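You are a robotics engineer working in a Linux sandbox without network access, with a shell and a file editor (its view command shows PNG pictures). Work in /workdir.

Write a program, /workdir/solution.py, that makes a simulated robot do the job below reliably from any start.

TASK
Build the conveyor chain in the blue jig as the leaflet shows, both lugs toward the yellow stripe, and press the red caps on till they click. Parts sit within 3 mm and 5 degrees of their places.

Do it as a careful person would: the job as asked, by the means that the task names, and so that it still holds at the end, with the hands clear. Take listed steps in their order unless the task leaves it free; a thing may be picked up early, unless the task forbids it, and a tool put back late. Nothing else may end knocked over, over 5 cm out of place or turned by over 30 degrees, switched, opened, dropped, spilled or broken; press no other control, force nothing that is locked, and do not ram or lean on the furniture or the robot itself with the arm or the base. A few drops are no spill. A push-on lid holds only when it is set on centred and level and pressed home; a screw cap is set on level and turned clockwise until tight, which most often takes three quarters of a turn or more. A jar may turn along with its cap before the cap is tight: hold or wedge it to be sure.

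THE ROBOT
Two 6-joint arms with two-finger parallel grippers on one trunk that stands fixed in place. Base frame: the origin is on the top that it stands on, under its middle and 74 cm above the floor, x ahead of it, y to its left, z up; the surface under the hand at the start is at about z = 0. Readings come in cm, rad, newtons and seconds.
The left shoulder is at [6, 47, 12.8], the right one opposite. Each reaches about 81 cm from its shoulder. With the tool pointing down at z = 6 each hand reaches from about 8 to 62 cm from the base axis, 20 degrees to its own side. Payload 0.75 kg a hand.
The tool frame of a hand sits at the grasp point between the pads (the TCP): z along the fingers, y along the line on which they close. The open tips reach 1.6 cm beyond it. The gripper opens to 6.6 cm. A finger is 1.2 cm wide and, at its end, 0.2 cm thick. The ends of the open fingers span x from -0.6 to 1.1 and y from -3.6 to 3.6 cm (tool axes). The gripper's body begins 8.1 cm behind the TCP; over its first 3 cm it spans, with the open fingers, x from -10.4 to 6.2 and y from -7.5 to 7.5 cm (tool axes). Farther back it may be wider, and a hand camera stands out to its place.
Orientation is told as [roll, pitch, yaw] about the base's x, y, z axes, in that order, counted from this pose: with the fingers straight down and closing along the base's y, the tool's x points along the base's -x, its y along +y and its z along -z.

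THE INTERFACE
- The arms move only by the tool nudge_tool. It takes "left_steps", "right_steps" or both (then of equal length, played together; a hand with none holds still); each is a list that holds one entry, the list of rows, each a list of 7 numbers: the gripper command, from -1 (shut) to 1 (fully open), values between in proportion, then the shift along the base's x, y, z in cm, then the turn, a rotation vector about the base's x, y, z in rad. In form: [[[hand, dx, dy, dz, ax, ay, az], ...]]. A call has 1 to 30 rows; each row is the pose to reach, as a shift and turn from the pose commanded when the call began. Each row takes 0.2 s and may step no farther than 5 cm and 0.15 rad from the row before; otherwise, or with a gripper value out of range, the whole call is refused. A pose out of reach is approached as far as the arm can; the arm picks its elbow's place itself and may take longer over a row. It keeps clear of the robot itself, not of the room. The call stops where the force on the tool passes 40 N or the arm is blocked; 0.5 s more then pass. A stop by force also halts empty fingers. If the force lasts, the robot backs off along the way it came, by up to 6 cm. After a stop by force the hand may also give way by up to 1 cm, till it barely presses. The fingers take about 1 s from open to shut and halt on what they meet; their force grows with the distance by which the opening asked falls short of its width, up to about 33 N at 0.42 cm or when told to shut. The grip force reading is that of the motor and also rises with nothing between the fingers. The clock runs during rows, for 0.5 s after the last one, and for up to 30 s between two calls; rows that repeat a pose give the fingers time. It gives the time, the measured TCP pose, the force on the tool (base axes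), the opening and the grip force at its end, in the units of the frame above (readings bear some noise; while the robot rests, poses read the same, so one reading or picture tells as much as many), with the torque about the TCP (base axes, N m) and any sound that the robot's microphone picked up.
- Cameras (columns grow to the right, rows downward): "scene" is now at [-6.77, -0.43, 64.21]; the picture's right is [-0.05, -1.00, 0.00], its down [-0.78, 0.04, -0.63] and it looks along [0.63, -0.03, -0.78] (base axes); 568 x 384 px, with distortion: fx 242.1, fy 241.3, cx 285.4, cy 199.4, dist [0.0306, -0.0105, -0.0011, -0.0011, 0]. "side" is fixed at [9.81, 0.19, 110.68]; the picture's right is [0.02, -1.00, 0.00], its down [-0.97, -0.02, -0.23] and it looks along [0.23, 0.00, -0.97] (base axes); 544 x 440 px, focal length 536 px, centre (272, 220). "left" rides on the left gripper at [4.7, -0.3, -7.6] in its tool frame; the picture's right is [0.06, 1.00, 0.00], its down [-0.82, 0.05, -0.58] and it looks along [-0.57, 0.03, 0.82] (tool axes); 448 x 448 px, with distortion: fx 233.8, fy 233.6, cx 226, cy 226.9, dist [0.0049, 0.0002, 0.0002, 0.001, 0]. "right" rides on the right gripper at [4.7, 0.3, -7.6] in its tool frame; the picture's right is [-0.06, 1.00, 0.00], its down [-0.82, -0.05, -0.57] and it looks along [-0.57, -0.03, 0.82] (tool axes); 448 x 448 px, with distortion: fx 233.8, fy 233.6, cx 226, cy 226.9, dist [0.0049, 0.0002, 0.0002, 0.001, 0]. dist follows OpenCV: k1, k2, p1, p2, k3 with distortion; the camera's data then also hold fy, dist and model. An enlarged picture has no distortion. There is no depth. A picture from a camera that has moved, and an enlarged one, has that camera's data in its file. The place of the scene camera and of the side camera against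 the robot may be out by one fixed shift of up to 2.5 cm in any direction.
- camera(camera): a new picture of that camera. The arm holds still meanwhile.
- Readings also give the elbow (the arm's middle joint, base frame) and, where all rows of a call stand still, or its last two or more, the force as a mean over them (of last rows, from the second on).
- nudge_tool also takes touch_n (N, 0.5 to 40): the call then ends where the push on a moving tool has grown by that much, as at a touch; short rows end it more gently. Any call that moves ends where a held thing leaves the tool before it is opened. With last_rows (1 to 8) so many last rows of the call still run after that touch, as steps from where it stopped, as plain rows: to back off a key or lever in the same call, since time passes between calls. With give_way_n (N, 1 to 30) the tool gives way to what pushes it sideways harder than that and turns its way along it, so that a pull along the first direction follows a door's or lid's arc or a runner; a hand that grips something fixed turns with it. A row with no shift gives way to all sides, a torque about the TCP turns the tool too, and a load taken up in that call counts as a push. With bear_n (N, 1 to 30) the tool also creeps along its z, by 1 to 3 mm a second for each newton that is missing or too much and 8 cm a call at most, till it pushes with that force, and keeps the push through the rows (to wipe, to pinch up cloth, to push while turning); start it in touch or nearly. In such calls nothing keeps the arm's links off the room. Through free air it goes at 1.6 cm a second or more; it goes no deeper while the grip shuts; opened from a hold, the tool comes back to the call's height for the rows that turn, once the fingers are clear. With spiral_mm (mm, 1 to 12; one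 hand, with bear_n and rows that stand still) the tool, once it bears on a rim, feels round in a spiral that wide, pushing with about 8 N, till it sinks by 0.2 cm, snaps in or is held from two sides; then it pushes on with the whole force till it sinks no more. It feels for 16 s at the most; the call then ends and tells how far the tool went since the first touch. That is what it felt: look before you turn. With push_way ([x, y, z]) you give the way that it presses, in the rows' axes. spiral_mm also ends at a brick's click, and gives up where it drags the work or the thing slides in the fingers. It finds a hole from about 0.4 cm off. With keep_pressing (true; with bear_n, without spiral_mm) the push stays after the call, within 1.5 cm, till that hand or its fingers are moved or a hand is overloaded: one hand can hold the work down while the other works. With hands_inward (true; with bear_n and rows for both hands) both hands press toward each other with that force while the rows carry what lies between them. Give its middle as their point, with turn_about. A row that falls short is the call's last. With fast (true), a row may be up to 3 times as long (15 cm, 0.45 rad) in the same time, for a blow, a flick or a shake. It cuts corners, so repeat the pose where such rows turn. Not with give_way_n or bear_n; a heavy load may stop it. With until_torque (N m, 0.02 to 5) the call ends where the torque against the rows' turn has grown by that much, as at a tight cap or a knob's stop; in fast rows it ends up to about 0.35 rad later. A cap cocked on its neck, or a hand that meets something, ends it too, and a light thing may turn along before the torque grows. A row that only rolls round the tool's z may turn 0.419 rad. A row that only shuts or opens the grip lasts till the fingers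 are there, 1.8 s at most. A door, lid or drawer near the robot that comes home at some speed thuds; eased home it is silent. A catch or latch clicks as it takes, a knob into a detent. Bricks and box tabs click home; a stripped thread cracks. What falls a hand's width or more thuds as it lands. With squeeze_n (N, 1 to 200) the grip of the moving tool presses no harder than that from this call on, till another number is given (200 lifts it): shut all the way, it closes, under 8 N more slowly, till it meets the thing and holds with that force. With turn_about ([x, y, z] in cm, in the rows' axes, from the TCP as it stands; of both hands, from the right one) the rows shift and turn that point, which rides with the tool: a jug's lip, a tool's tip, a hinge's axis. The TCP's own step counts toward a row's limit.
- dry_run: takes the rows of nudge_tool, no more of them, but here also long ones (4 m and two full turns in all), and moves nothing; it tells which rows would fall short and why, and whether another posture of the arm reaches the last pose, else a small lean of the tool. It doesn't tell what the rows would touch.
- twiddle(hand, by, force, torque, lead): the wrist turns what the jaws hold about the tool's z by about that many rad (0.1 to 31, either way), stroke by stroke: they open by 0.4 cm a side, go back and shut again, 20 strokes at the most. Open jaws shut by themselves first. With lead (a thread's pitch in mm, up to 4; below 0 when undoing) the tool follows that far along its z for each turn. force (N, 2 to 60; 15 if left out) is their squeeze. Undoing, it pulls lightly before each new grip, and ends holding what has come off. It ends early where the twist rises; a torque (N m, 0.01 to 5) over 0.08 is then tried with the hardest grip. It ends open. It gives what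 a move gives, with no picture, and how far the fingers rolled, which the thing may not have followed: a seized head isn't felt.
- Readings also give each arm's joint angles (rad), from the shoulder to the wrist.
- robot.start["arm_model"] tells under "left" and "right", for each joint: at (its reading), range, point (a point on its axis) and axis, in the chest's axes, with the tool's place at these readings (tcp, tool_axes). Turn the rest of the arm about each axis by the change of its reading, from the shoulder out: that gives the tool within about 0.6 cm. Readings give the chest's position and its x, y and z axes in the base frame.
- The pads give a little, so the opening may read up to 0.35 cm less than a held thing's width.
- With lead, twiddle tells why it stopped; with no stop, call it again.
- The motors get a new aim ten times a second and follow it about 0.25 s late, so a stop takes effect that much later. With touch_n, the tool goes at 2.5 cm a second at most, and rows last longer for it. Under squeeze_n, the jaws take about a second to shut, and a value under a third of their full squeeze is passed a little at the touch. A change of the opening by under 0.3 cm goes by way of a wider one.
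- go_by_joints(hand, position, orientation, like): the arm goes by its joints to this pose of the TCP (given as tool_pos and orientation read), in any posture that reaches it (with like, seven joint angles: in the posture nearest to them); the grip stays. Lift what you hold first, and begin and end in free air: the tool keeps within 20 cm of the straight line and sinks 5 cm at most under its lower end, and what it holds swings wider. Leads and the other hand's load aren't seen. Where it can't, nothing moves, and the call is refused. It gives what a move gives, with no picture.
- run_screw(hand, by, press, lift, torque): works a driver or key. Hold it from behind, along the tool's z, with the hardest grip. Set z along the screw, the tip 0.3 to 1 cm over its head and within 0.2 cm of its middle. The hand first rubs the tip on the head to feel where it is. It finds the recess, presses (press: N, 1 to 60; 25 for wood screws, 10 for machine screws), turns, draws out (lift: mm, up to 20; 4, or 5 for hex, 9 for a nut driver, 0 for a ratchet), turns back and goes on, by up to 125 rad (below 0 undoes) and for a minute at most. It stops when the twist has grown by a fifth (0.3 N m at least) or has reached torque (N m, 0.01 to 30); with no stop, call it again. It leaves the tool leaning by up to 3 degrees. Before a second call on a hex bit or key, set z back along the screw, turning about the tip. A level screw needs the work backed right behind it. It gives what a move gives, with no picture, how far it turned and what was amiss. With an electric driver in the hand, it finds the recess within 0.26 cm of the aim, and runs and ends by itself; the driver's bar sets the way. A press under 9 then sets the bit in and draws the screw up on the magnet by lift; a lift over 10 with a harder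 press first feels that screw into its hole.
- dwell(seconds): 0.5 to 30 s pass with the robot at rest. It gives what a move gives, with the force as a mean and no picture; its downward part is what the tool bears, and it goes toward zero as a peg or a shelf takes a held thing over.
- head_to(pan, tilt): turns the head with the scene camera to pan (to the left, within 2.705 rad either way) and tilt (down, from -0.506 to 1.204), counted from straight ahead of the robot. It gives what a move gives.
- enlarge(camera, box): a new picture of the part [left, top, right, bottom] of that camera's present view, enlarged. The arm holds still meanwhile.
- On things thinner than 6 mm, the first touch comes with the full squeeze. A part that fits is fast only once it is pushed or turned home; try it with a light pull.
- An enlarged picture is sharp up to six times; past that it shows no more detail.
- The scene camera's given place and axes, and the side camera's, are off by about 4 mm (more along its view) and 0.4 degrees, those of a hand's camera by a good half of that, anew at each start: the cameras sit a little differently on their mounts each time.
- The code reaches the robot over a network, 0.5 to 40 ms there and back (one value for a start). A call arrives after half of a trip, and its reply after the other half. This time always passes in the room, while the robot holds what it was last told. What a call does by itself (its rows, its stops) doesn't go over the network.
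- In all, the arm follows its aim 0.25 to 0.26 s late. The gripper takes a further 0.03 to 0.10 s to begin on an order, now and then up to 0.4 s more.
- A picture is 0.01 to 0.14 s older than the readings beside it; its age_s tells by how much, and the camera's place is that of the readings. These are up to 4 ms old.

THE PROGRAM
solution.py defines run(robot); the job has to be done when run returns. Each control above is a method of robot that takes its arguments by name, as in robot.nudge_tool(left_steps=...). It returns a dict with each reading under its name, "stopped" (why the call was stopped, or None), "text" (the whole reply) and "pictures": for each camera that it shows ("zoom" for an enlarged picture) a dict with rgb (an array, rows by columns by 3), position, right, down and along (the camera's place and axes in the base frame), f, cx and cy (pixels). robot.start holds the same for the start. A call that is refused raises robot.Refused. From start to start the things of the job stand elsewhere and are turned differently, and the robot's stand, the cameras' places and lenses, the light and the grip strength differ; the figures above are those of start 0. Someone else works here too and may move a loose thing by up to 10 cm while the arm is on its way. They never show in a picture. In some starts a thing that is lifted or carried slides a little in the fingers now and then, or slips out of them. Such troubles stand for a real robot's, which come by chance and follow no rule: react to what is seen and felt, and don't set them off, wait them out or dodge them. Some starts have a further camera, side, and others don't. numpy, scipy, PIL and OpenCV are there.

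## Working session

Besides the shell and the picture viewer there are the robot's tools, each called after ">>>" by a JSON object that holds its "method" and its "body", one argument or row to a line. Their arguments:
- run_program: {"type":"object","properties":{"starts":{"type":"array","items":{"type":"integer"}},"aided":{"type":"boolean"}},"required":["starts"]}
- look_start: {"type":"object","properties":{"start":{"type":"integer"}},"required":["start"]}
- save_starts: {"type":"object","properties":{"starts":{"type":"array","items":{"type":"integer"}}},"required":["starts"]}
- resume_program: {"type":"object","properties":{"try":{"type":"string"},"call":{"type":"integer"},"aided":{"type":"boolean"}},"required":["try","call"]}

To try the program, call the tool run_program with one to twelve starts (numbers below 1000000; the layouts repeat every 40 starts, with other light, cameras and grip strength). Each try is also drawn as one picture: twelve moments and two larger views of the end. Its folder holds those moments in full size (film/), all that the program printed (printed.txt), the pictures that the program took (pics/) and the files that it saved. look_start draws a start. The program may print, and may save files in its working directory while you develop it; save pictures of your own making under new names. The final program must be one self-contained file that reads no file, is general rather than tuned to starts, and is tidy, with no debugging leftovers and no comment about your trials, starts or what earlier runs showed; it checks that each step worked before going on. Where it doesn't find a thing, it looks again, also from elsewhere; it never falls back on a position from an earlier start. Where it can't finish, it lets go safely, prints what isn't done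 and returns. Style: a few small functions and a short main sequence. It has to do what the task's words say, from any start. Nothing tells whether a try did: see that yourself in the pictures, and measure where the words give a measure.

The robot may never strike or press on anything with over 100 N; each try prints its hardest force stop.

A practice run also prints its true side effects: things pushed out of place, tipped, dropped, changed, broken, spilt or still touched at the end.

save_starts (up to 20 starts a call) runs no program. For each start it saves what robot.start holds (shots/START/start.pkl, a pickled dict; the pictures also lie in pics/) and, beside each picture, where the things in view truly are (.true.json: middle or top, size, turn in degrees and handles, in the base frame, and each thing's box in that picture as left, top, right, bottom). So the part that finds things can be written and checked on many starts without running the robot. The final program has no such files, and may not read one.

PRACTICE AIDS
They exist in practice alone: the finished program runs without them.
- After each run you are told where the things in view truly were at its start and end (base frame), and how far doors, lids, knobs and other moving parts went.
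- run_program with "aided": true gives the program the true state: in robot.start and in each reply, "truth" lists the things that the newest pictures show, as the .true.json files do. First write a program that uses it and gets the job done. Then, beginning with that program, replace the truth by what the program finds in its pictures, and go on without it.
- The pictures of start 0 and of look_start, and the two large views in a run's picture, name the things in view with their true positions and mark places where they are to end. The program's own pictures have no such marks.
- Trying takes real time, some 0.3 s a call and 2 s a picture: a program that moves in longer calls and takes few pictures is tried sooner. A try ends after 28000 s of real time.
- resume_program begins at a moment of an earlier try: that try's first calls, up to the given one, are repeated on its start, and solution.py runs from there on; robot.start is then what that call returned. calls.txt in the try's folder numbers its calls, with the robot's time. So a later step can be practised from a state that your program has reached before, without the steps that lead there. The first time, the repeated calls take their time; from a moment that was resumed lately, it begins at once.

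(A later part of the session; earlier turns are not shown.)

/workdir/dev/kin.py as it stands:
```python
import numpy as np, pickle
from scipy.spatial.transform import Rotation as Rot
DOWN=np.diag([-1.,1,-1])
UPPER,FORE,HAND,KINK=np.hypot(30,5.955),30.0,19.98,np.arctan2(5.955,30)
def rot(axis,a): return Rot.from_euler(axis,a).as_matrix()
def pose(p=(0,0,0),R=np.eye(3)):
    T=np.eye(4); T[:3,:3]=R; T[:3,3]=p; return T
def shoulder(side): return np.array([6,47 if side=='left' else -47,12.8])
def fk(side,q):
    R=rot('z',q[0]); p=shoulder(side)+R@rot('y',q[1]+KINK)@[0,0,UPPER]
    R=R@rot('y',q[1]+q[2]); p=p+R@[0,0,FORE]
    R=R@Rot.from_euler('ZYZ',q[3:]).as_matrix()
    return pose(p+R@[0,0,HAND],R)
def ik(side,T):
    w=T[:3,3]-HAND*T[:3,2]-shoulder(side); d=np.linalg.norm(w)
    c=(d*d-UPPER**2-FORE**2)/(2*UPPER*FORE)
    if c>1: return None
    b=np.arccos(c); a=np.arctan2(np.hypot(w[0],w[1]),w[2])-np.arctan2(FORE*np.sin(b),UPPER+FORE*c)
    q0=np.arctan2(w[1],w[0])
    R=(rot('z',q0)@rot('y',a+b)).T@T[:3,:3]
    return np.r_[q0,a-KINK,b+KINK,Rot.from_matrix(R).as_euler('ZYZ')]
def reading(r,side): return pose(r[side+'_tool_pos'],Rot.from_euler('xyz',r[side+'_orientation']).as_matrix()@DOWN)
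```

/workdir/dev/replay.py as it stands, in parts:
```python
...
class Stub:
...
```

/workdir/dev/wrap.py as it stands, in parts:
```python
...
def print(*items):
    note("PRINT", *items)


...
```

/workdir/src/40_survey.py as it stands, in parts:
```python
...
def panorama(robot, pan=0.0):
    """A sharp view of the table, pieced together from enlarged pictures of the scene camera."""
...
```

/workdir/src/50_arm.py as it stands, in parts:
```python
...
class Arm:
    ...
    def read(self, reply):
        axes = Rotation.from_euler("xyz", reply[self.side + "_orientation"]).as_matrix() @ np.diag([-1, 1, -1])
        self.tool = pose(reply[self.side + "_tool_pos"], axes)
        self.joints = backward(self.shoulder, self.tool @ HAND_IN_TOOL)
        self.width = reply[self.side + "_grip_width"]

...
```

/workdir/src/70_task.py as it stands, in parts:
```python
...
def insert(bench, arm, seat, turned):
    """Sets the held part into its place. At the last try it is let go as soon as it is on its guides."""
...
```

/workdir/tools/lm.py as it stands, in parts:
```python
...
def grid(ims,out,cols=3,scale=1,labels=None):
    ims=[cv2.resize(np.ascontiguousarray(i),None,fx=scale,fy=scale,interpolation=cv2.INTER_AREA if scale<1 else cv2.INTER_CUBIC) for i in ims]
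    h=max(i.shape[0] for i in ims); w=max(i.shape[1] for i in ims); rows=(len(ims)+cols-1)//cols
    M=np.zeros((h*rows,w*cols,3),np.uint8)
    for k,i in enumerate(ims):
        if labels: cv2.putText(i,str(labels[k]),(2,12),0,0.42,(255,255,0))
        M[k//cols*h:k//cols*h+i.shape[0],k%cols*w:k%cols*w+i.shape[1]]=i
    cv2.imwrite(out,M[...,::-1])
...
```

```bash
cd /workdir; cat /tmp/r1.txt /tmp/r2.txt | tail -30; ls runs/017*/fits.pkl; cat dev/wrap.py dev/replay.py dev/fx.py dev/lib.py
```

```text
# ================================================================ development wrapper
import pickle, traceback, sys, time as _time
np.set_printoptions(suppress=True, linewidth=200, precision=2)
_OUT, _REPLIES, _SHOTS = [], [], []
_STATE = dict(time=0.0)


def note(*items):
    _OUT.append(f"{len(_REPLIES):4d} " + " ".join(f"{i:.2f}" if isinstance(i, float) else str(i) for i in items))


class _Recorder:
    def __init__(self, robot):
        self._robot, self.start, self.Refused = robot, robot.start, robot.Refused

    def __getattr__(self, name):
        def call(**options):
            reply = getattr(self._robot, name)(**options)
            kept = dict(reply, pictures={k: dict(p, rgb=None) for k, p in reply.get("pictures", {}).items()})
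            _REPLIES.append((name, options, kept))
            return reply
        return call


_fit, _play, _look, _run = fit, Arm.play, Arm.look, run


def fit(view, shape, guess, covariance, pivot=None, hidden=None):
    found = _fit(view, shape, guess, covariance, pivot, hidden)
    if hasattr(view, "marks") and sys._getframe(1).f_code.co_name not in ("find_parts", "best"):
        edges = Fitter(view, shape, found.pose, np.eye(6), hidden=hidden).visible(np.zeros(6))
        view.marks.append(view.pixels(apply(found.pose, edges[:, :3])).astype(np.float32))
        note("   fit", sys._getframe(1).f_code.co_name, len(edges), float(found.support), found.offset * [1, 1, 1, 57, 57, 57], "z", float(found.pose[2, 3]))
    return found


def _logged_look(self, *arguments):
    view = _look(self, *arguments)
    view.marks = []
    _SHOTS.append((len(_REPLIES), view.marks))
    return view


def _logged_play(self, postures, *arguments, **options):
    try:
        return _play(self, postures, *arguments, **options)
    finally:
        r = _REPLIES[-1][2]
        caller = sys._getframe(1)
        goal = caller.f_locals.get("goal")
        miss = difference(self.hand, goal) * [1, 1, 1, 57, 57, 57] if getattr(goal, "shape", 0) == (4, 4) else ""
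        extra = [l for l in r["text"].split("\n") if not l.startswith(("time", "left_", "right_", "chest", "head pan", "left joints", "right joints"))]
        note("     ", self.side[0], caller.f_code.co_name, r.get("time"), self.hand[:3, 3], miss, "w", self.width, "F", r.get(self.side + "_contact_force"), *extra)


Arm.look, Arm.play = _logged_look, _logged_play


def print(*items):
    note("PRINT", *items)


def run(robot):
    try:
        _run(_Recorder(robot))
        sys.stdout.write(f"calls {len(_REPLIES)} troubles {sum('TROUBLE' in l for l in _OUT)} parts {sum('PART' in l for l in _OUT)} rests {sum('REST' in l for l in _OUT)} " + "".join(l for l in _OUT if 'Not fin' in l) + "\n")
    except Exception:
        note(traceback.format_exc())
        sys.stdout.write(traceback.format_exc()[-300:])
    finally:
        open("out.txt", "w").write("\n".join(_OUT) + "\n")
        pickle.dump((robot.start, _REPLIES, _SHOTS), open("log.pkl", "wb"))
"""replay.py SRCDIR RUN...: replays recorded runs with the code that made them and stores the inputs of every hand-camera fit"""
import sys,glob,pickle,cv2,numpy as np,types
def replies(d):
    start,R,S=pickle.load(open(d+'/log.pkl','rb'))
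    num=lambda f:int(f.split('/')[-1].split('_')[0])
    Z=sorted(glob.glob(d+'/pics/*zoom.png'),key=num); C=sorted(glob.glob(d+'/pics/*scene.png'),key=num)
    for name,key,F in (('enlarge','zoom',Z),('camera','scene',C)):
        for r,f in zip([r for r in R if r[0]==name][::-1],F[::-1]): r[2]['pictures'][key]['file']=f
    return start,R
class Stub:
    Refused=KeyError
    def __init__(s,d): s.start,s.R=replies(d); s.i=0
    def __getattr__(s,name):
        def call(**o):
            n,_,r=s.R[s.i]; s.i+=1; assert n==name,(s.i,n,name)
            r=dict(r,pictures={k:dict(p,rgb=cv2.imread(p['file'])[...,::-1].copy()) for k,p in r['pictures'].items() if 'file' in p})
            if r['pictures']: s.file=list(r['pictures'].values())[0]['file']
            return r
        return call
if __name__=='__main__':
  for run in sys.argv[2:]:
    M=types.ModuleType('m'); sys.modules['m']=M; G=M.__dict__
    for f in sorted(glob.glob(sys.argv[1]+'/*.py')): exec(compile(open(f).read(),f,'exec'),G)
    d='/workdir/runs/'+run; rob=Stub(d); out=[]; cur={}
    def note(*a):
        if a[0]=='PART': cur.update(kind=a[1],seat=a[2],side=a[4])
    G['note']=note; G['print']=lambda *a:None
    pk=lambda s:(s.edges.astype(np.float32),getattr(s,'posts',[]),s.solids)
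    fit0,look0,behind0=G['fit'],G['Arm'].look,G['behind']
    def behind(view,shape,place,margin=0.05):
        f=behind0(view,shape,place,margin); f.args=(pk(shape),place.copy(),margin); return f
    def look(s,*a):
        v=look0(s,*a); v.tag=dict(call=rob.i,file=rob.file,joints=s.joints.copy(),side=s.side,width=s.width); v.arm=s; return v
    def fit(view,shape,guess,cov,pivot=None,hidden=None):
        found=fit0(view,shape,guess,cov,pivot,hidden)
        if hasattr(view,'tag'):
            who=[sys._getframe(k).f_code.co_name for k in (1,2)]
            out.append(dict(cur,**view.tag,run=run,who=who,focal=view.focal,centre=view.centre,camera=view.camera.copy(),mount=view.arm.mount,clear=np.packbits(view.clear),shape=pk(shape),guess=guess.copy(),cov=cov,pivot=pivot,hidden=getattr(hidden,'args',None),pose=found.pose.copy(),support=found.support,offset=found.offset))
        return found
    G['fit'],G['Arm'].look,G['behind']=fit,look,behind
    try: G['run'](rob)
    except (AssertionError,IndexError) as e: print(run,'diverged',e)
    pickle.dump(out,open(d+'/fits.pkl','wb')); print(run,rob.i,len(rob.R),len(out),flush=True)
exec(open('/workdir/dev/lib.py').read())
import collections
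from multiprocessing import Pool
cv2.setNumThreads(1)
def load(pattern='013*',keep=lambda r:True):
    out=[]
    for f in sorted(glob.glob(f'/workdir/runs/{pattern}/fits.pkl')):
        out+=[r for r in pickle.load(open(f,'rb')) if r['who'][0]!='find_parts' and not(r['run']=='013_start7' and r['call']>193) and keep(r)]
    return out
def unpack(r):
    v=View(cv2.imread(r['file'])[...,::-1].copy(),r['focal'],r['centre'],r['camera'].copy())
    v.clear=np.unpackbits(r['clear'])[:v.clear.size].reshape(v.clear.shape)
    mk=lambda s:Shape([s[0].astype(float)],[(x,y,0,0,r,b,t,0) for x,y,r,b,t in s[1]]+list(s[2]))
    h=r['hidden'] and behind(v,mk(r['hidden'][0]),*r['hidden'][1:])
    return v,mk(r['shape']),h
isjig=lambda r:len(r['shape'][0])>1500
def table(R,O,S):
    G=collections.defaultdict(list)
    for r,o,s in zip(R,O,S): G[r['who'][0],r.get('kind','-')].append(np.r_[o*[1,1,1,57,57,57],s])
    for k in sorted(G):
        a=np.array(G[k]); print(f'{k[0]:8s}{k[1]:12s}{len(a):4d} rms',np.sqrt((a[:,:6]**2).mean(0)),'maxrot %.1f'%np.linalg.norm(a[:,3:6],axis=1).max(),'sup %.2f min %.2f'%(a[:,6].mean(),a[:,6].min()))
if __name__=='__main__':
    R=load(keep=isjig); table(R,[r['offset'] for r in R],[r['support'] for r in R])
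import glob,sys,pickle,time,json,os
for f in sorted(glob.glob('/workdir/src/*.py')): exec(compile(open(f).read(),f,'exec'))
sys.path.insert(0,'/workdir/tools'); from lm import grid; from truth import things
np.set_printoptions(suppress=True,linewidth=200,precision=2)
def draw(view,shape,T,img=None,col=(0,255,0),k=2,hidden=None,gamma=1):
    if img is None: img=cv2.resize((255*(view.rgb/255.)**gamma).astype(np.uint8),None,fx=k,fy=k,interpolation=cv2.INTER_CUBIC)
    E=Fitter(view,shape,T,np.eye(6),hidden=hidden).visible(np.zeros(6))
    for u,v in (view.pixels(apply(T,E[:,:3]))+0.5)*k-0.5: cv2.circle(img,(int(u*16),int(v*16)),10,col,-1,cv2.LINE_AA,4)
    return img
def pic_view(p):
    return View(p['rgb'],p['f'],(p['cx']-.5,p['cy']-.5),pose(p['position'],Rotation.from_matrix(np.c_[p['right'],p['down'],p['along']]).as_matrix()))ls: cannot access 'runs/017*/fits.pkl': No such file or directory
```

```bash
cd /workdir; ps aux | grep -v grep | grep replay | head; cat /tmp/r1.txt /tmp/r2.txt; ls runs | tail -15; cat dev/t10.py; cat tools/ev.sh tools/o.sh tools/sh.py
```

```text
014_start18
015_start18
016_start18
017_start11
017_start18
017_start3
017_start41
017_start42
017_start44
017_start45
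017_start46
017_start48
017_start50
017_start59
017_start7
import os; os.environ['OMP_NUM_THREADS']=os.environ['OPENBLAS_NUM_THREADS']='1'
exec(open('/workdir/dev/fx.py').read().split("if __name__")[0])
R=load(keep=lambda r:isjig(r) and r['who'][0]=='learn' and r.get('kind') in('pin link','bush link','roller') and not(r['run']=='013_start11' and 140<r['call']<300))
N0=min(len(r['shape'][0]) for r in R)
def jig_edges(bottom=0,ys=3.63,yo=3.63,zo=1.48,ri=1.52,ro=2.15,s0=2.75,s1=3.55,zs=1.5,foot=0,ch=0,high=1.9):
    low=1.5
    e=[line((-20.45,-yo,zo),(20.45,-yo,zo))]+[line((x,-yo,zo),(x,yo,zo)) for x in(-20.45,20.45)]
    if ys: e+=[line((-20.45,ys,zo),(20.45,ys,zo))]
    if bottom: e+=[rectangle(-20.45,20.45,-bottom,bottom,.25)]
    e+=[rectangle(-18.04,18.04,s0,s1,zs),rectangle(-1.63,1.63,-ro,ro,high)]
    for end in(-1,1):
        x=end*2.5*PITCH
        e+=[rectangle(end*10.97,end*17.95,-ro,ro,high),circle(x,.28,4.2),circle(x,.4,4.0),circle(end*19.3,.75,low+.12)]
        if foot: e+=[circle(x,.4,high)]
        for side,(a,b) in product((-1,1),((1.7,4.55),(8.05,10.9))): e.append(rectangle(end*a,end*b,side*ri,side*ro,high))
    return np.vstack(e)
def one(a):
    i,kw=a; r=R[i]; v,s,h=unpack(r); s.edges=np.vstack([jig_edges(**kw),s.edges[N0:]])
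    f=fit(v,s,r['guess'],r['cov'],r['pivot'],h); return f.offset,f.support
side=np.array([(inverse(r['guess'])@r['camera'])[1,3] for r in R]); link=np.array([r['kind']!='roller' for r in R])
with Pool(2) as p:
  for kw in eval(sys.argv[1]):
    O,S=map(np.array,zip(*p.map(one,[(i,kw) for i in range(len(R))])))
    print(kw)
    for name,m in (('+',link&(side>2)),('-',link&(side<-2)),('r',~link)):
        o=O[m]*[1,1,1,57,57,57]; print(f'   {name}{m.sum()} mean x %.2f z %.2f ry %.2f  sd %.2f %.2f %.2f sup %.2f'%(*o.mean(0)[[0,2,4]],*o.std(0)[[0,2,4]],S[m].mean()),end='')
    print(flush=True)
#!/bin/bash
# ev.sh RUNNO : troubles and repeated steps of all starts of a run
for d in $(ls -d /workdir/runs/$1_start* | sort -V); do
  awk -v n=${d##*/} '/ PART /{key=$3" "$4" "$5; if(key==last && !relay) print n, "AGAIN", $0; last=key; rests=0; relay=($NF!="inf")} / REST /{rests++; if(rests>1) print n,"RETRY after", prev; prev=$0} /TROUBLE|FOUND|RESCUE|leant|out of reach| tap |Error|thud/{if($0!~/PRINT/) print n,$0}' $d/out.txt
done | sed 's/  */ /g; s/\[ /[/g; s/\b0\././g; s/,//g' | cut -c1-${2:-170}
#!/bin/bash
# o.sh RUN first last : log lines of these calls
awk -v a=$2 -v b=$3 '$1+0>=a && $1+0<=b' $(ls -d /workdir/runs/*$1 | tail -1)/out.txt | grep -v find_parts | sed 's/  */ /g; s/\[ /[/g; s/\b0\././g; s/,//g' | cut -c1-${4:-170}
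"""sh.py RUN first last [cols scale raw] | RUN a,b,c 0: hand pictures with the fitted edges -> view/a.png"""
import sys,pickle,glob,cv2,numpy as np
sys.path.insert(0,'/workdir/tools'); from lm import grid
def shots(run,pick,raw=False,gamma=.8):
    d=sorted(glob.glob(f'/workdir/runs/*{run}'))[-1]; _,R,S=pickle.load(open(d+'/log.pkl','rb')); F=dict(zip([i+1 for i,r in enumerate(R) if r[0]=='enlarge'][::-1],sorted(glob.glob(d+'/pics/*zoom.png'),key=lambda f:-int(f.split('/')[-1].split('_')[0])))); ims=[];lab=[]
    for n,marks in S:
        if pick(n):
            im=(255*(cv2.imread(F[n])[...,::-1]/255.)**gamma).astype(np.uint8).copy()
            for m,c in zip([] if raw else marks[-4:],[(0,255,0),(255,0,255),(0,255,255),(255,128,0)]):
                for u,v in m: cv2.circle(im,(int(u*16),int(v*16)),8,c,-1,cv2.LINE_AA,4)
            ims.append(im);lab.append(f'{run} {n}')
    return ims,lab
if __name__=='__main__':
    a=sys.argv; L=eval(a[2]+',')
    ims,lab=shots(a[1],(lambda n:n in L) if a[3]=='0' else (lambda n:L[0]<=n<=int(a[3])),len(a)>6)
    grid(ims,'/workdir/view/a.png',int(a[4]) if len(a)>4 else 4,float(a[5]) if len(a)>5 else 1,lab)
```

```bash
cd /workdir && bash tools/ev.sh 017 200 | grep -E "start7|start42" | head -60; bash tools/o.sh 017_start7 560 640 200 | head -80
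```

```text
017_start7 577 TROUBLE no further cap is found
017_start7 624 RESCUE -.93 right [17.41 -25.72 2.29 -2.2 -2.22 -.04] [. . . -1.96 1.96 .47]
017_start7 658 RESCUE -.47 right [18.73 -4.03 1.89 1.29 -1.37 -1.11] [. . . 1.09 -1.09 1.28]
017_start7 664 TROUBLE the cap is not seen where it should be
017_start7 712 RESCUE -.46 right [17.68 -3.34 -.02 1.59 -.06 -.03] [. . . 1.09 -1.09 1.28]
017_start7 715 TROUBLE the cap is not seen where it should be
017_start7 762 RESCUE -.81 right [17.37 -3.82 1.7 1.34 1.29 1.1 ] [. . . .94 -.94 1.36]
017_start42 RETRY after 130 REST bush link [-.1 .12 1.09 .6 .53 .04]
017_start42 624 TROUBLE no further cap is found
017_start42 675 TROUBLE the cap is not seen where it should be
017_start42 725 TROUBLE the cap is not seen where it should be
017_start42 772 RESCUE 9.33 left [40.63 29.84 .09 1.57 -.08 -.06] [. . . -1.09 1.09 1.28]
017_start42 778 TROUBLE the cap is not seen where it should be
017_start42 825 RESCUE 1.66 left [38.43 25.6 -1.01 1.67 -.16 -.02] [. . . .78 -.78 1.43]
017_start42 828 TROUBLE the cap is not seen where it should be
017_start42 875 RESCUE 1.00 left [39.48 25.71 1.96 1.47 -.06 -.07] [. . . 1.25 -1.25 1.18]
017_start42 879 TROUBLE the cap is not seen where it should be
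017_start42 926 RESCUE 1.04 left [39.76 25.68 2.04 1.46 -.07 -.06] [. . . -1.09 1.09 1.28]
017_start42 929 TROUBLE the cap is not seen where it should be
017_start42 975 RESCUE -.03 left [39.15 25.78 2.3 1.46 -.07 -.05] [. . . .78 -.78 1.43]
017_start42 979 TROUBLE the cap is not seen where it should be
017_start42 1030 TROUBLE the cap is not seen where it should be
017_start42 1077 RESCUE 14.47 left [38.52 25.66 .85 1.46 -.06 -.06] [. . . .94 -.94 1.36]
017_start42 1081 TROUBLE the cap is not seen where it should be
 560 r grip 899.10 [46.83 -12.23 .21] w 1.60 F [-.3 .3 -.1]
 561 r move 901.50 [46.83 -12.11 9.94] [. .12 -.06 .13 .25 .09] w 1.60 F [.4 .1 -3.1]
 563 r move 912.40 [35.72 .58 9.79] [.1 -.07 -.21 -.42 -.21 -.28] w 1.60 F [-2.6 -5.9 -.5]
 564 r settle 913.90 [35.65 .72 8.28] [.02 .07 -.07 -.53 -.41 -.3 ] w 1.60 F [-.4 .2 2.4]
 566 fit see_load 44 .72 [.04 .02 .03 -.39 -1.05 .16] z 7.97
 566 fit see_load 44 .72 [.04 .02 .03 -.34 -1.07 .58] z 7.97
 566 HELD [-.11 .02 -.29 -7.22 6.95 -89.03]
 566 fit learn 1008 .66 [-.16 .06 -.13 -.04 .63 .05] z -.13
 566 ALIGN [-.14 -.04 -1.7 .33 2.15 .24]
 567 r settle 916.00 [35.54 .65 6.51] [.01 -.03 -.07 .34 .03 .17] w 1.60 F [.3 .6 1.9]
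 569 fit see_load 45 .71 [-. -.01 .01 -.24 .08 .09] z 6.21
 569 fit see_load 45 .71 [-. -.01 . -.31 .09 .11] z 6.21
 569 HELD [-.11 .02 -.28 -7.48 6.82 -88.95]
 569 fit align 855 .63 [-. .01 .03 -.07 .08 -.03] z -.09
 569 ALIGN [. .05 .1 -.04 .12 -.25]
 570 r move 918.10 [35.52 .67 5.67] [-.01 -.03 .06 -.2 .07 .05] w 1.60 F [-.3 -.4 1.6]
 571 r move 919.40 [35.57 .68 5.38] [.04 -.02 .23 -.17 .01 -.01] w 1.60 F [1.3 3.5 5.7]
 571 REST cap [.02 .04 -.12 -.01 -.17 -.02]
 572 r press 920.60 [35.48 .62 5.33] w 1.60 F [-1.5 -2.7 6.9]
 573 r press 921.90 [35.43 .69 5.24] w 1.61 F [.4 .3 12.9] heard: snap
 574 r grip 922.90 [35.42 .65 5.28] w 1.60 F [-2.7 -4.8 -3.8]
 575 r grip 923.80 [35.38 .56 5.35] w 3.00 F [-1.5 -2.4 -.7]
 576 r move 925.60 [35.43 .39 7.75] [.05 -.17 -.1 -.55 -.02 -.2 ] w 3.00 F [.4 1.0 -4.1]
 577 fit inspect 854 .61 [.01 -.03 .09 .56 -.15 -.07] z -.01
 577 fit inspect 69 .77 [.03 -.04 -.26 .88 .38 .05] z 5.05
 577 fit inspect 57 .79 [.15 -.21 -.61 -4.76 -4.3 .12] z 4.93
 577 SEATED cap .50 [.03 -.04 -.26 .88 .38 .05] .77
 577 PRINT Looking again as no further cap is found.
 577 TROUBLE no further cap is found
 578 r move 927.40 [35.41 .26 9.83] [-.01 -.13 -.17 -.33 .03 -.11] w 3.00 F [1.0 1.9 -3.0]
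 580 r move 935.20 [24.89 -40. 23.96] [-.11 . .96 .27 -.62 .25] w 3.00 F [3.7 1.1 2.1]
 614 l move 997.50 [39.22 20.89 14.96] [-.21 .14 -.04 1.07 .9 -.7 ] w 6.60 F [-6.1 2.4 -.7]
 616 l move 1014.20 [25.34 20.68 15.7 ] [-.08 -.07 .7 .04 -.32 -.57] w 6.60 F [4.2 -2.0 .4]
 618 l move 1030.00 [24.65 39.98 23.49] [-.35 -.02 .49 .1 -1.1 .1 ] w 6.60 F [.2 -1.0 -4.4]
 619 r move 1034.00 [39.56 -13.39 15.09] [.14 -.14 .09 .05 .43 .05] w 6.60 F [-3.1 -3.0 .8]
 621 r move 1044.40 [25.58 -13.36 15.81] [.16 -.11 .81 .34 -.39 .09] w 6.60 F [3.5 4.3 .4]
 622 SPOT [17.17 -26.17] .03
 623 r move 1056.20 [18.06 -24.79 11.38] [.11 .03 .51 -.33 .17 -.4 ] w 6.60 F [.7 .2 2.5]
 624 SPOT [40.75 39. ] .00
 624 SPOT [35. 38.] .00
 624 SPOT [50.75 -66. ] 143.82
 624 SPOT [52.5 11.25] .14
 624 SPOT [31. 6.] .00
 624 SPOT [60.75 -19.25] .19
 624 PART cap 1.50 [17.41 -25.72 2.29] left inf [-25. 90. 120.] inf
 624 RESCUE -.93 right [17.41 -25.72 2.29 -2.2 -2.22 -.04] [. . . -1.96 1.96 .47]
 625 r move 1064.70 [18.83 -23.41 10.36] [.06 . .36 -.42 .16 -.23] w 6.60 F [-3.8 -4.0 -1.2]
 626 r settle 1066.30 [18.85 -23.37 7.67] [.09 .04 .51 -.43 .14 -.01] w 6.60 F [.3 .8 1.8]
 627 fit learn 65 .70 [.01 .15 -.98 -6.41 3.44 1.48] z 1.66
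 628 r move 1068.10 [17.92 -24.86 2.44] [.03 . .05 .08 .02 -.19] w 3.00 F [1.0 -.5 2.1]
 629 r settle 1069.70 [17.79 -25.09 1.96] [.03 .01 -.01 -.03 -.05 -.02] w 3.00 F [-.4 .7 3.1]
 630 fit pick 63 .65 [.02 -.06 .19 -.05 -.01 -.01] z 1.50
 631 r settle 1071.30 [17.32 -25.75 .7 ] [-.05 .03 .01 .14 -. -.04] w 3.00 F [-.4 .9 1.8]
 632 r move 1072.60 [17.19 -26.04 .23] [-.02 .02 .05 -.08 .06 -.02] w 3.00 F [.0 1.7 2.3]
 632 PICK cap [.02 -.03 .04 -.02 -.1 -.01]
 633 r grip 1073.60 [17.34 -26.17 .22] w 1.59 F [-.3 -1.2 .5]
 634 r move 1076.10 [17.35 -26.18 10.14] [.01 -.01 .14 .26 -.1 .02] w 1.59 F [-.3 .3 -3.9]
 635 r move 1081.00 [17.76 -4.25 9.64] [.13 -.25 -.36 -.48 -. -.16] w 1.59 F [-3.7 -7.5 -.7]
 636 r settle 1082.50 [17.68 -4.18 6.16] [.05 -.18 -.23 -.35 -.06 .31] w 1.59 F [.1 1.7 2.7]
 637 r move 1084.10 [17.66 -4.05 2.3 ] [.03 -.04 -.09 -.33 -.01 -.18] w 1.59 F [.7 -1.1 1.8]
 638 r move 1085.60 [17.69 -3.98 1.41] [.07 .02 .01 -.32 -. -.2 ] w 1.59 F [.6 .7 3.0]
 639 r move 1087.20 [17.65 -4.04 .47] [.02 -.04 -.05 -.31 .01 -.17] w 1.59 F [.6 2.1 4.6]
 640 r move 1088.70 [17.62 -3.96 .47] [-. .04 .91 .26 .46 -.28] w 1.59 F [.9 -3.9 14.7]
```

```bash
cd /workdir && cat > dev/pano.py <<'E'
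exec(open('/workdir/dev/lib.py').read())
sys.path.insert(0,'/workdir/dev'); from replay import Stub
def panoramas(run):
    rob=Stub('/workdir/runs/'+run); out=[]
    for i,r in enumerate(rob.R):
        if r[0]=='head_to':
            rob.i=i; v=panorama(rob); v.call=i; v.pan=r[1]['pan']; out.append(v)
    return rob,out
E
cat > /tmp/a.py <<'E'
exec(open('/workdir/dev/pano.py').read())
ims=[]
for run in ('017_start7','017_start42'):
    rob,P=panoramas(run); print([(v.call,v.pan) for v in P][:8])
    ims.append(P[0].rgb[150:900,200:1440])
grid(ims,'/workdir/view/a.png',1,1,['7','42'])
E
python /tmp/a.py
```

```text
[(2, 0.0), (13, 0.25), (24, -0.25), (580, 0.0), (591, 0.25), (602, -0.25), (645, 0.0), (667, 0.0)]
[(2, 0.0), (13, 0.25), (24, -0.25), (626, 0.0), (637, 0.25), (648, -0.25), (677, 0.0), (688, 0.25)]
```

View /workdir/view/a.png

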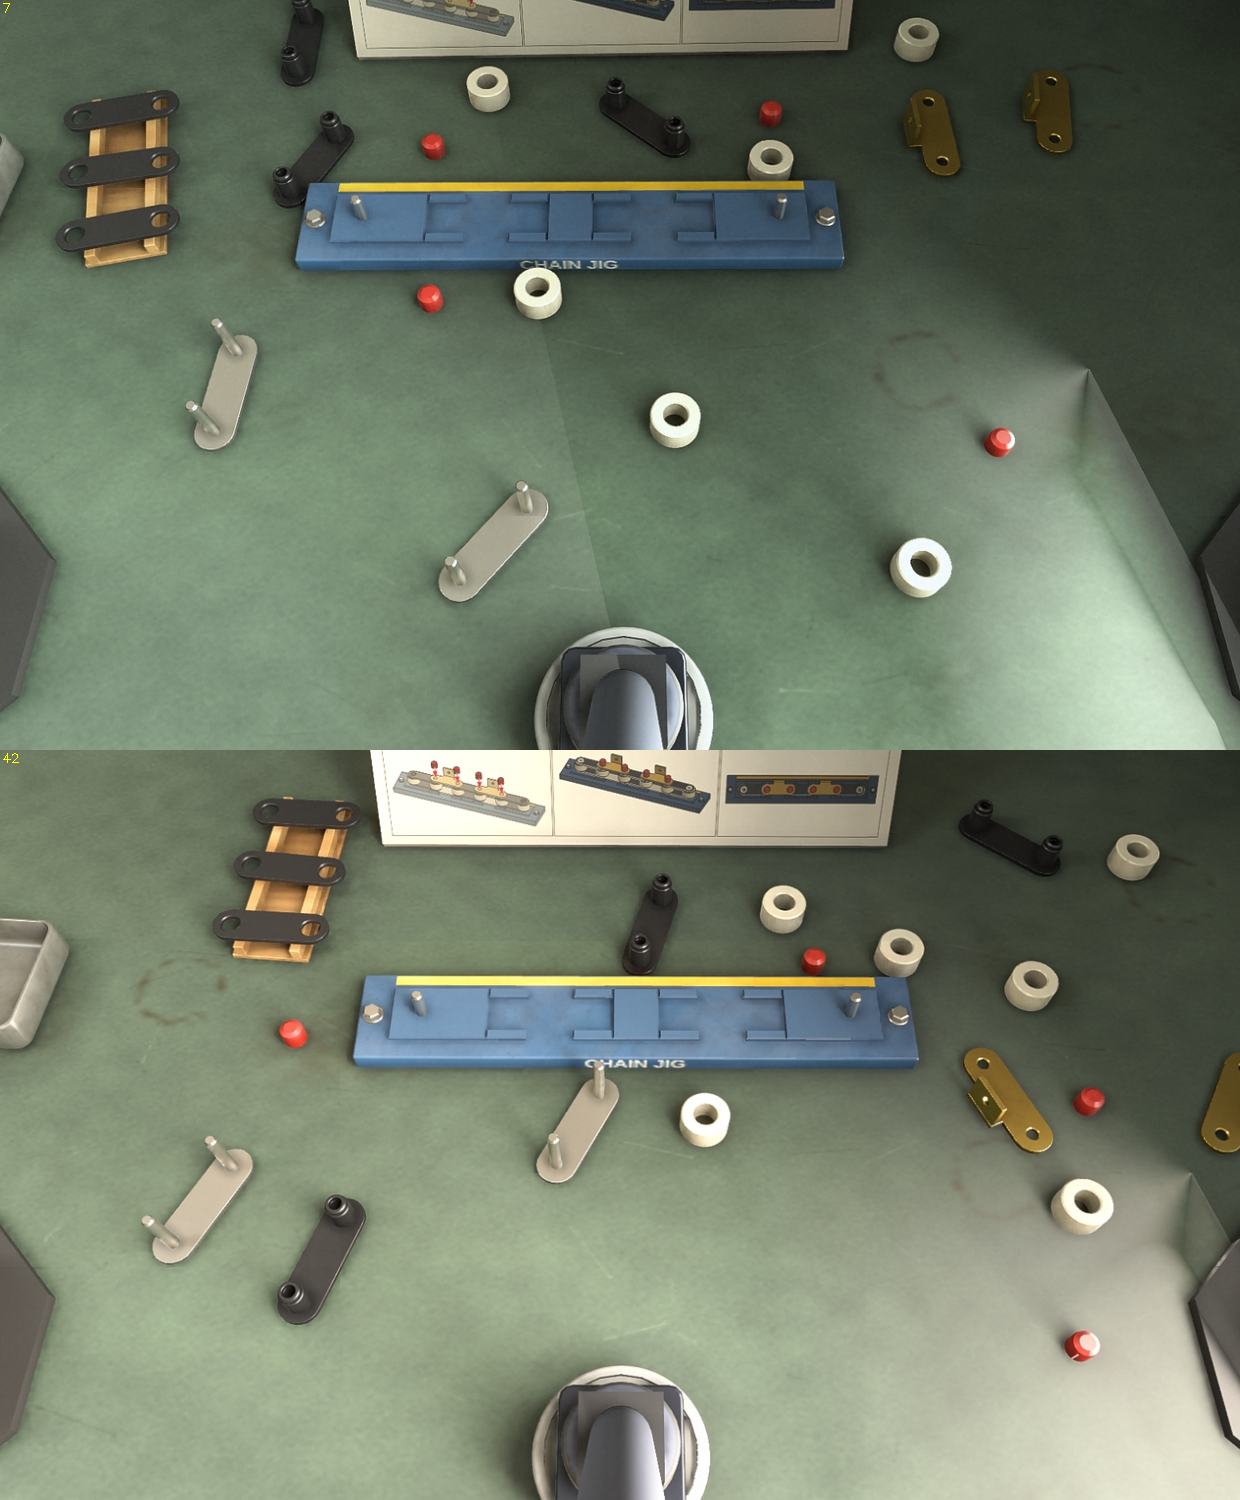

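```bash
cd /workdir && for i in $(seq 55); do pgrep -f dev/replay.py >/dev/null || break; sleep 10; done; cat /tmp/r1.txt /tmp/r2.txt; cat dev/measure.py | head -70
```

```text
017_start3 642 642 231
017_start11 598 598 253
017_start18 615 615 228
017_start45 702 702 306
017_start48 749 749 294
017_start50 775 775 296
017_start59 649 649 245
017_start46 911 911 1125
017_start41 856 856 1794
exec(open('/workdir/dev/kin.py').read()); exec(open('/workdir/dev/vis.py').read())
import sys; sys.path.insert(0,'/workdir/tools'); from lm import grid
np.set_printoptions(suppress=True,linewidth=200,precision=3)
def visible(v,sh,T):
    eye=inv(T)[:3,3]; E=sh.all(eye); P=apply(T,E[:,:3]); uv=v.project(P); t=v.project(apply(T,E[:,:3]+0.01*E[:,3:]))-uv
    ok=~sh.hides(E[:,:3],eye)&(uv>4).all(1)&(uv<np.array(v.rgb.shape[1::-1])-4).all(1)&(P[:,2]>1)
    if hasattr(v,'mask'): ok&=v.sample(uv[None],v.mask)[0]==0
    n=t[:,::-1]*[1,-1]/np.linalg.norm(t,axis=1)[:,None]
    return ok,uv,n
def coarse(v,sh,T,span=60,turns=(-6,-3,0,3,6),scales=(0.94,1,1.06)):
    sm=cv2.GaussianBlur(cv2.resize(v.log,None,fx=1/3,fy=1/3,interpolation=cv2.INTER_AREA),(0,0),0.7)
    gx,gy=cv2.Sobel(sm,-1,1,0)/4,cv2.Sobel(sm,-1,0,1)/4
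    xx,yy,xy=(gx*gx).sum(2),(gy*gy).sum(2),(gx*gy).sum(2)
    F=np.dstack([xx-yy,2*xy])/(xx+yy+0.06**2)[...,None]; s=span//3; F=np.pad(F,((s+2,s+2),(s+2,s+2),(0,0)))
    best=(-1,)
    for a in turns:
      for k in scales:
        T1=T@pose(R=rot('z',np.radians(a))); T1[:3,3]*=k
        ok,uv,n=visible(v,sh,T1); uv=np.round((uv[ok]-1)/3).astype(int)+2; n=n[ok]
        S=sum(F[y:y+2*s+1,x:x+2*s+1]@[a*a-b*b,2*a*b] for (x,y),(a,b) in zip(uv,n))/len(uv)
        j,i=np.unravel_index(S.argmax(),S.shape)
        if S.max()>best[0]:
            m=(uv.mean(0)-2)*3+1; a0=np.r_[(m-v.c)/v.f,1]; a1=np.r_[(m+3*np.array([i-s,j-s])-v.c)/v.f,1]
            best=(S.max(),pose(R=Rot.align_vectors([a1],[a0])[0].as_matrix())@T1)
    return best
def bundle(views,Ts,make,par,fixed=(),sig=(6,5,4,3,2.5,2,1.5,1.2,1,1),pw=3):
    names=[k for k in par if k not in fixed]; par=dict(par); p0=dict(par); Ts=list(Ts); T0=list(Ts)
    for sg in sig:
      for it in range(2):
        sh=make(**par); shs=[make(**{**par,k:par[k]+1e-3}) for k in names]
        N=len(names)+6*len(views); H=np.zeros((N,N)); b=np.zeros(N); st=[]
        for i,(v,T) in enumerate(zip(views,Ts)):
            ok,uv,n=visible(v,sh,T); uv,n=uv[ok],n[ok]; eye=inv(T)[:3,3]; P=sh.all(eye)[ok,:3]
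            off,e=v.edges(uv,n,int(2.5*sg)+1); w=e*np.exp(-off**2/2/sg**2); W=w.sum(1); r=(w*off).sum(1)/(W+1e-9); W=W/(W+0.2)
            J=[((v.project(apply(T,s.all(eye)[ok,:3]))-uv)*n).sum(1)/1e-3 for s in shs]
            J+=[((v.project(apply(T@twist(d),P))-uv)*n).sum(1)/1e-4 for d in np.eye(6)*1e-4]
            J=np.array(J).T; ix=np.r_[np.arange(len(names)),len(names)+6*i+np.arange(6)].astype(int)
            H[np.ix_(ix,ix)]+=J.T@(J*W[:,None])/sg**2; b[ix]+=J.T@(W*r)/sg**2; st.append((W.mean(),np.sqrt((W*r*r).sum()/W.sum())))
            k=np.array([1,1,1,2000,2000,2000]); H[ix[-6:],ix[-6:]]+=k; b[ix[-6:]]+=k*untwist(inv(T)@T0[i])
        for j,k in enumerate(names): H[j,j]+=pw**2*sg**2; b[j]+=pw**2*sg**2*(p0[k]-par[k])
        x=np.linalg.solve(H,b)*1.3
        for j,k in enumerate(names): par[k]+=x[j]
        Ts=[T@twist(x[len(names)+6*i:][:6]) for i,T in enumerate(Ts)]
    return par,Ts,np.array(st)
def jig(L=20.75,W=3.6,H=1.5,P=0.4,SL=18.2,S0=2.75,S1=3.55,E0=11,E1=18.1,PW=2.1,C=1.6,R0=4.4,R1=8.2,RW=1.65,RI=1.45,RZ=0.15,px=15.75,pr=0.4,ph=3.9,pt=0.25,pc=0.15,bx=19.6,br=0.8,bh=0.15):
    e=[rect(-L,L,-W,W,H,80,16),rect(-L,L,-W,W,0,80,16),rect(-SL,SL,S0,S1,H,80,3),rect(-C,C,-PW,PW,H+P)]; so=[(0,0,L,W,0,0,H),(0,0,C,PW,0,0,H+P)]; po=[]
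    for s in (-1,1):
        e+=[rect(s*E0,s*E1,-PW,PW,H+P),arc(s*px,pt,ph+pc,n=12),arc(s*px,pr,ph,n=12),arc(s*bx,br,H+bh,n=16),line((s*E1,-PW,H),(s*E1,PW,H))]; po.append((s*px,pr,H+P,ph)); so+=[(s*(E0+E1)/2,0,(E1-E0)/2,PW,0,0,H+P),(s*bx,0,0,0,0.65,0,H+0.6)]
        for t in (-1,1):
            for a,b in ((C,R0),(E0,R1)):
                e+=[line((s*a,t*y,z),(s*b,t*y,z),8) for y,z in ((PW,H+P),(RW,H+P),(RI,H+RZ),(PW,H))]+[line((s*b,t*RW,H+P),(s*b,t*PW,H+P),3)]
                so.append((s*(a+b)/2,t*(PW+RW)/2,abs(a-b)/2,(PW-RW)/2,0,0,H+P))
            e.append(line((s*E0,t*PW,H),(s*E1,t*PW,H)))
    return Shape(e,po,so)
def defaults(f): return dict(zip(f.__code__.co_varnames,f.__defaults__))
def pin(h=3.15,r=1.4,t=0.4,pr=0.4,ph=4.35,pt=0.25,H=4.5,hp=3.15):
    return Shape([oval(h,r,t),oval(h,r,0)]+[arc(s*hp,q,z,n=24) for s in (-1,1) for q,z in ((pt,H),(pr,ph))],[(s*hp,pr,t,ph) for s in (-1,1)],[(0,0,h,0,r,0,t)]+[(s*hp,0,0,0,pt,t,H) for s in (-1,1)])
def bush(h=3.15,r=1.4,t=0.4,br=0.8,bh=2.25,nr=0.7,nh=2.55,ir=0.45,iz=2.6,tr=0.55,H=2.7):
    return Shape([oval(h,r,t),oval(h,r,0)]+[arc(s*h,q,z,n=24) for s in (-1,1) for q,z in ((br,bh),(nr,nh),(ir,iz),(tr,H))],[(s*h,br,t,bh) for s in (-1,1)],[(0,0,h,0,r,0,t)]+[(s*h,0,0,0,nr,t,nh) for s in (-1,1)])
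def inner(h=3.15,r=1.4,t=0.4,ir=0.75,iz=0.3,cr=0.82):
    return Shape([oval(h,r,t),oval(h,r,0)]+[arc(s*h,q,z) for s in (-1,1) for q,z in ((cr,t),(ir,iz))],[],[(0,0,h,0,r,0,0.15)])
def lug(h=3.15,r=1.4,t=0.4,cr=0.5,lx=1.5,l0=2.0,l1=2.4,H=2.7):
    o=np.vstack([oval(h,r,t),oval(h,r,0)]); k=np.vstack([oval(3.15,1.4,0)]*2); o=o[~((abs(k[:,0])<1.55)&(k[:,1]>0))]
    return Shape([o,rect(-lx,lx,l0,l1,H,12,3),line((-lx,l1,0),(lx,l1,0))]+[e for s in (-1,1) for e in (arc(s*h,cr,t),line((s*lx,l0,t),(s*lx,l0,H)),line((s*lx,l1,0),(s*lx,l1,H)),line((s*lx,r,t),(s*lx,l0,t),3))],[],[(0,0,h,0,r,0,t),(0,(l0+l1)/2,lx,(l1-l0)/2,0,0,H),(0,l1/2,lx,l1/2,0,0,t)])
def roller(r=1.7,H=1.85,tr=1.6,c=0.1,ir=0.85,ic=0.1,it=0.95,b=0.1):
    return Shape([arc(0,r,b),arc(0,r,H-c),arc(0,tr,H),arc(0,it,H),arc(0,ir,H-ic)],[(0,r,b,H-0.15)],[])
def cap(r=0.8,H=1.4,tr=0.5,c=0.2,b=0.05):
    return Shape([arc(0,r,b),arc(0,r,H-c),arc(0,tr,H)],[(0,r,b,H-c)],[(0,0,0,0,tr,0,H)])
if __name__=='__main__':
    L=pickle.load(open('runs/005_start0/log.pkl','rb'))[0]; ims=[]
```

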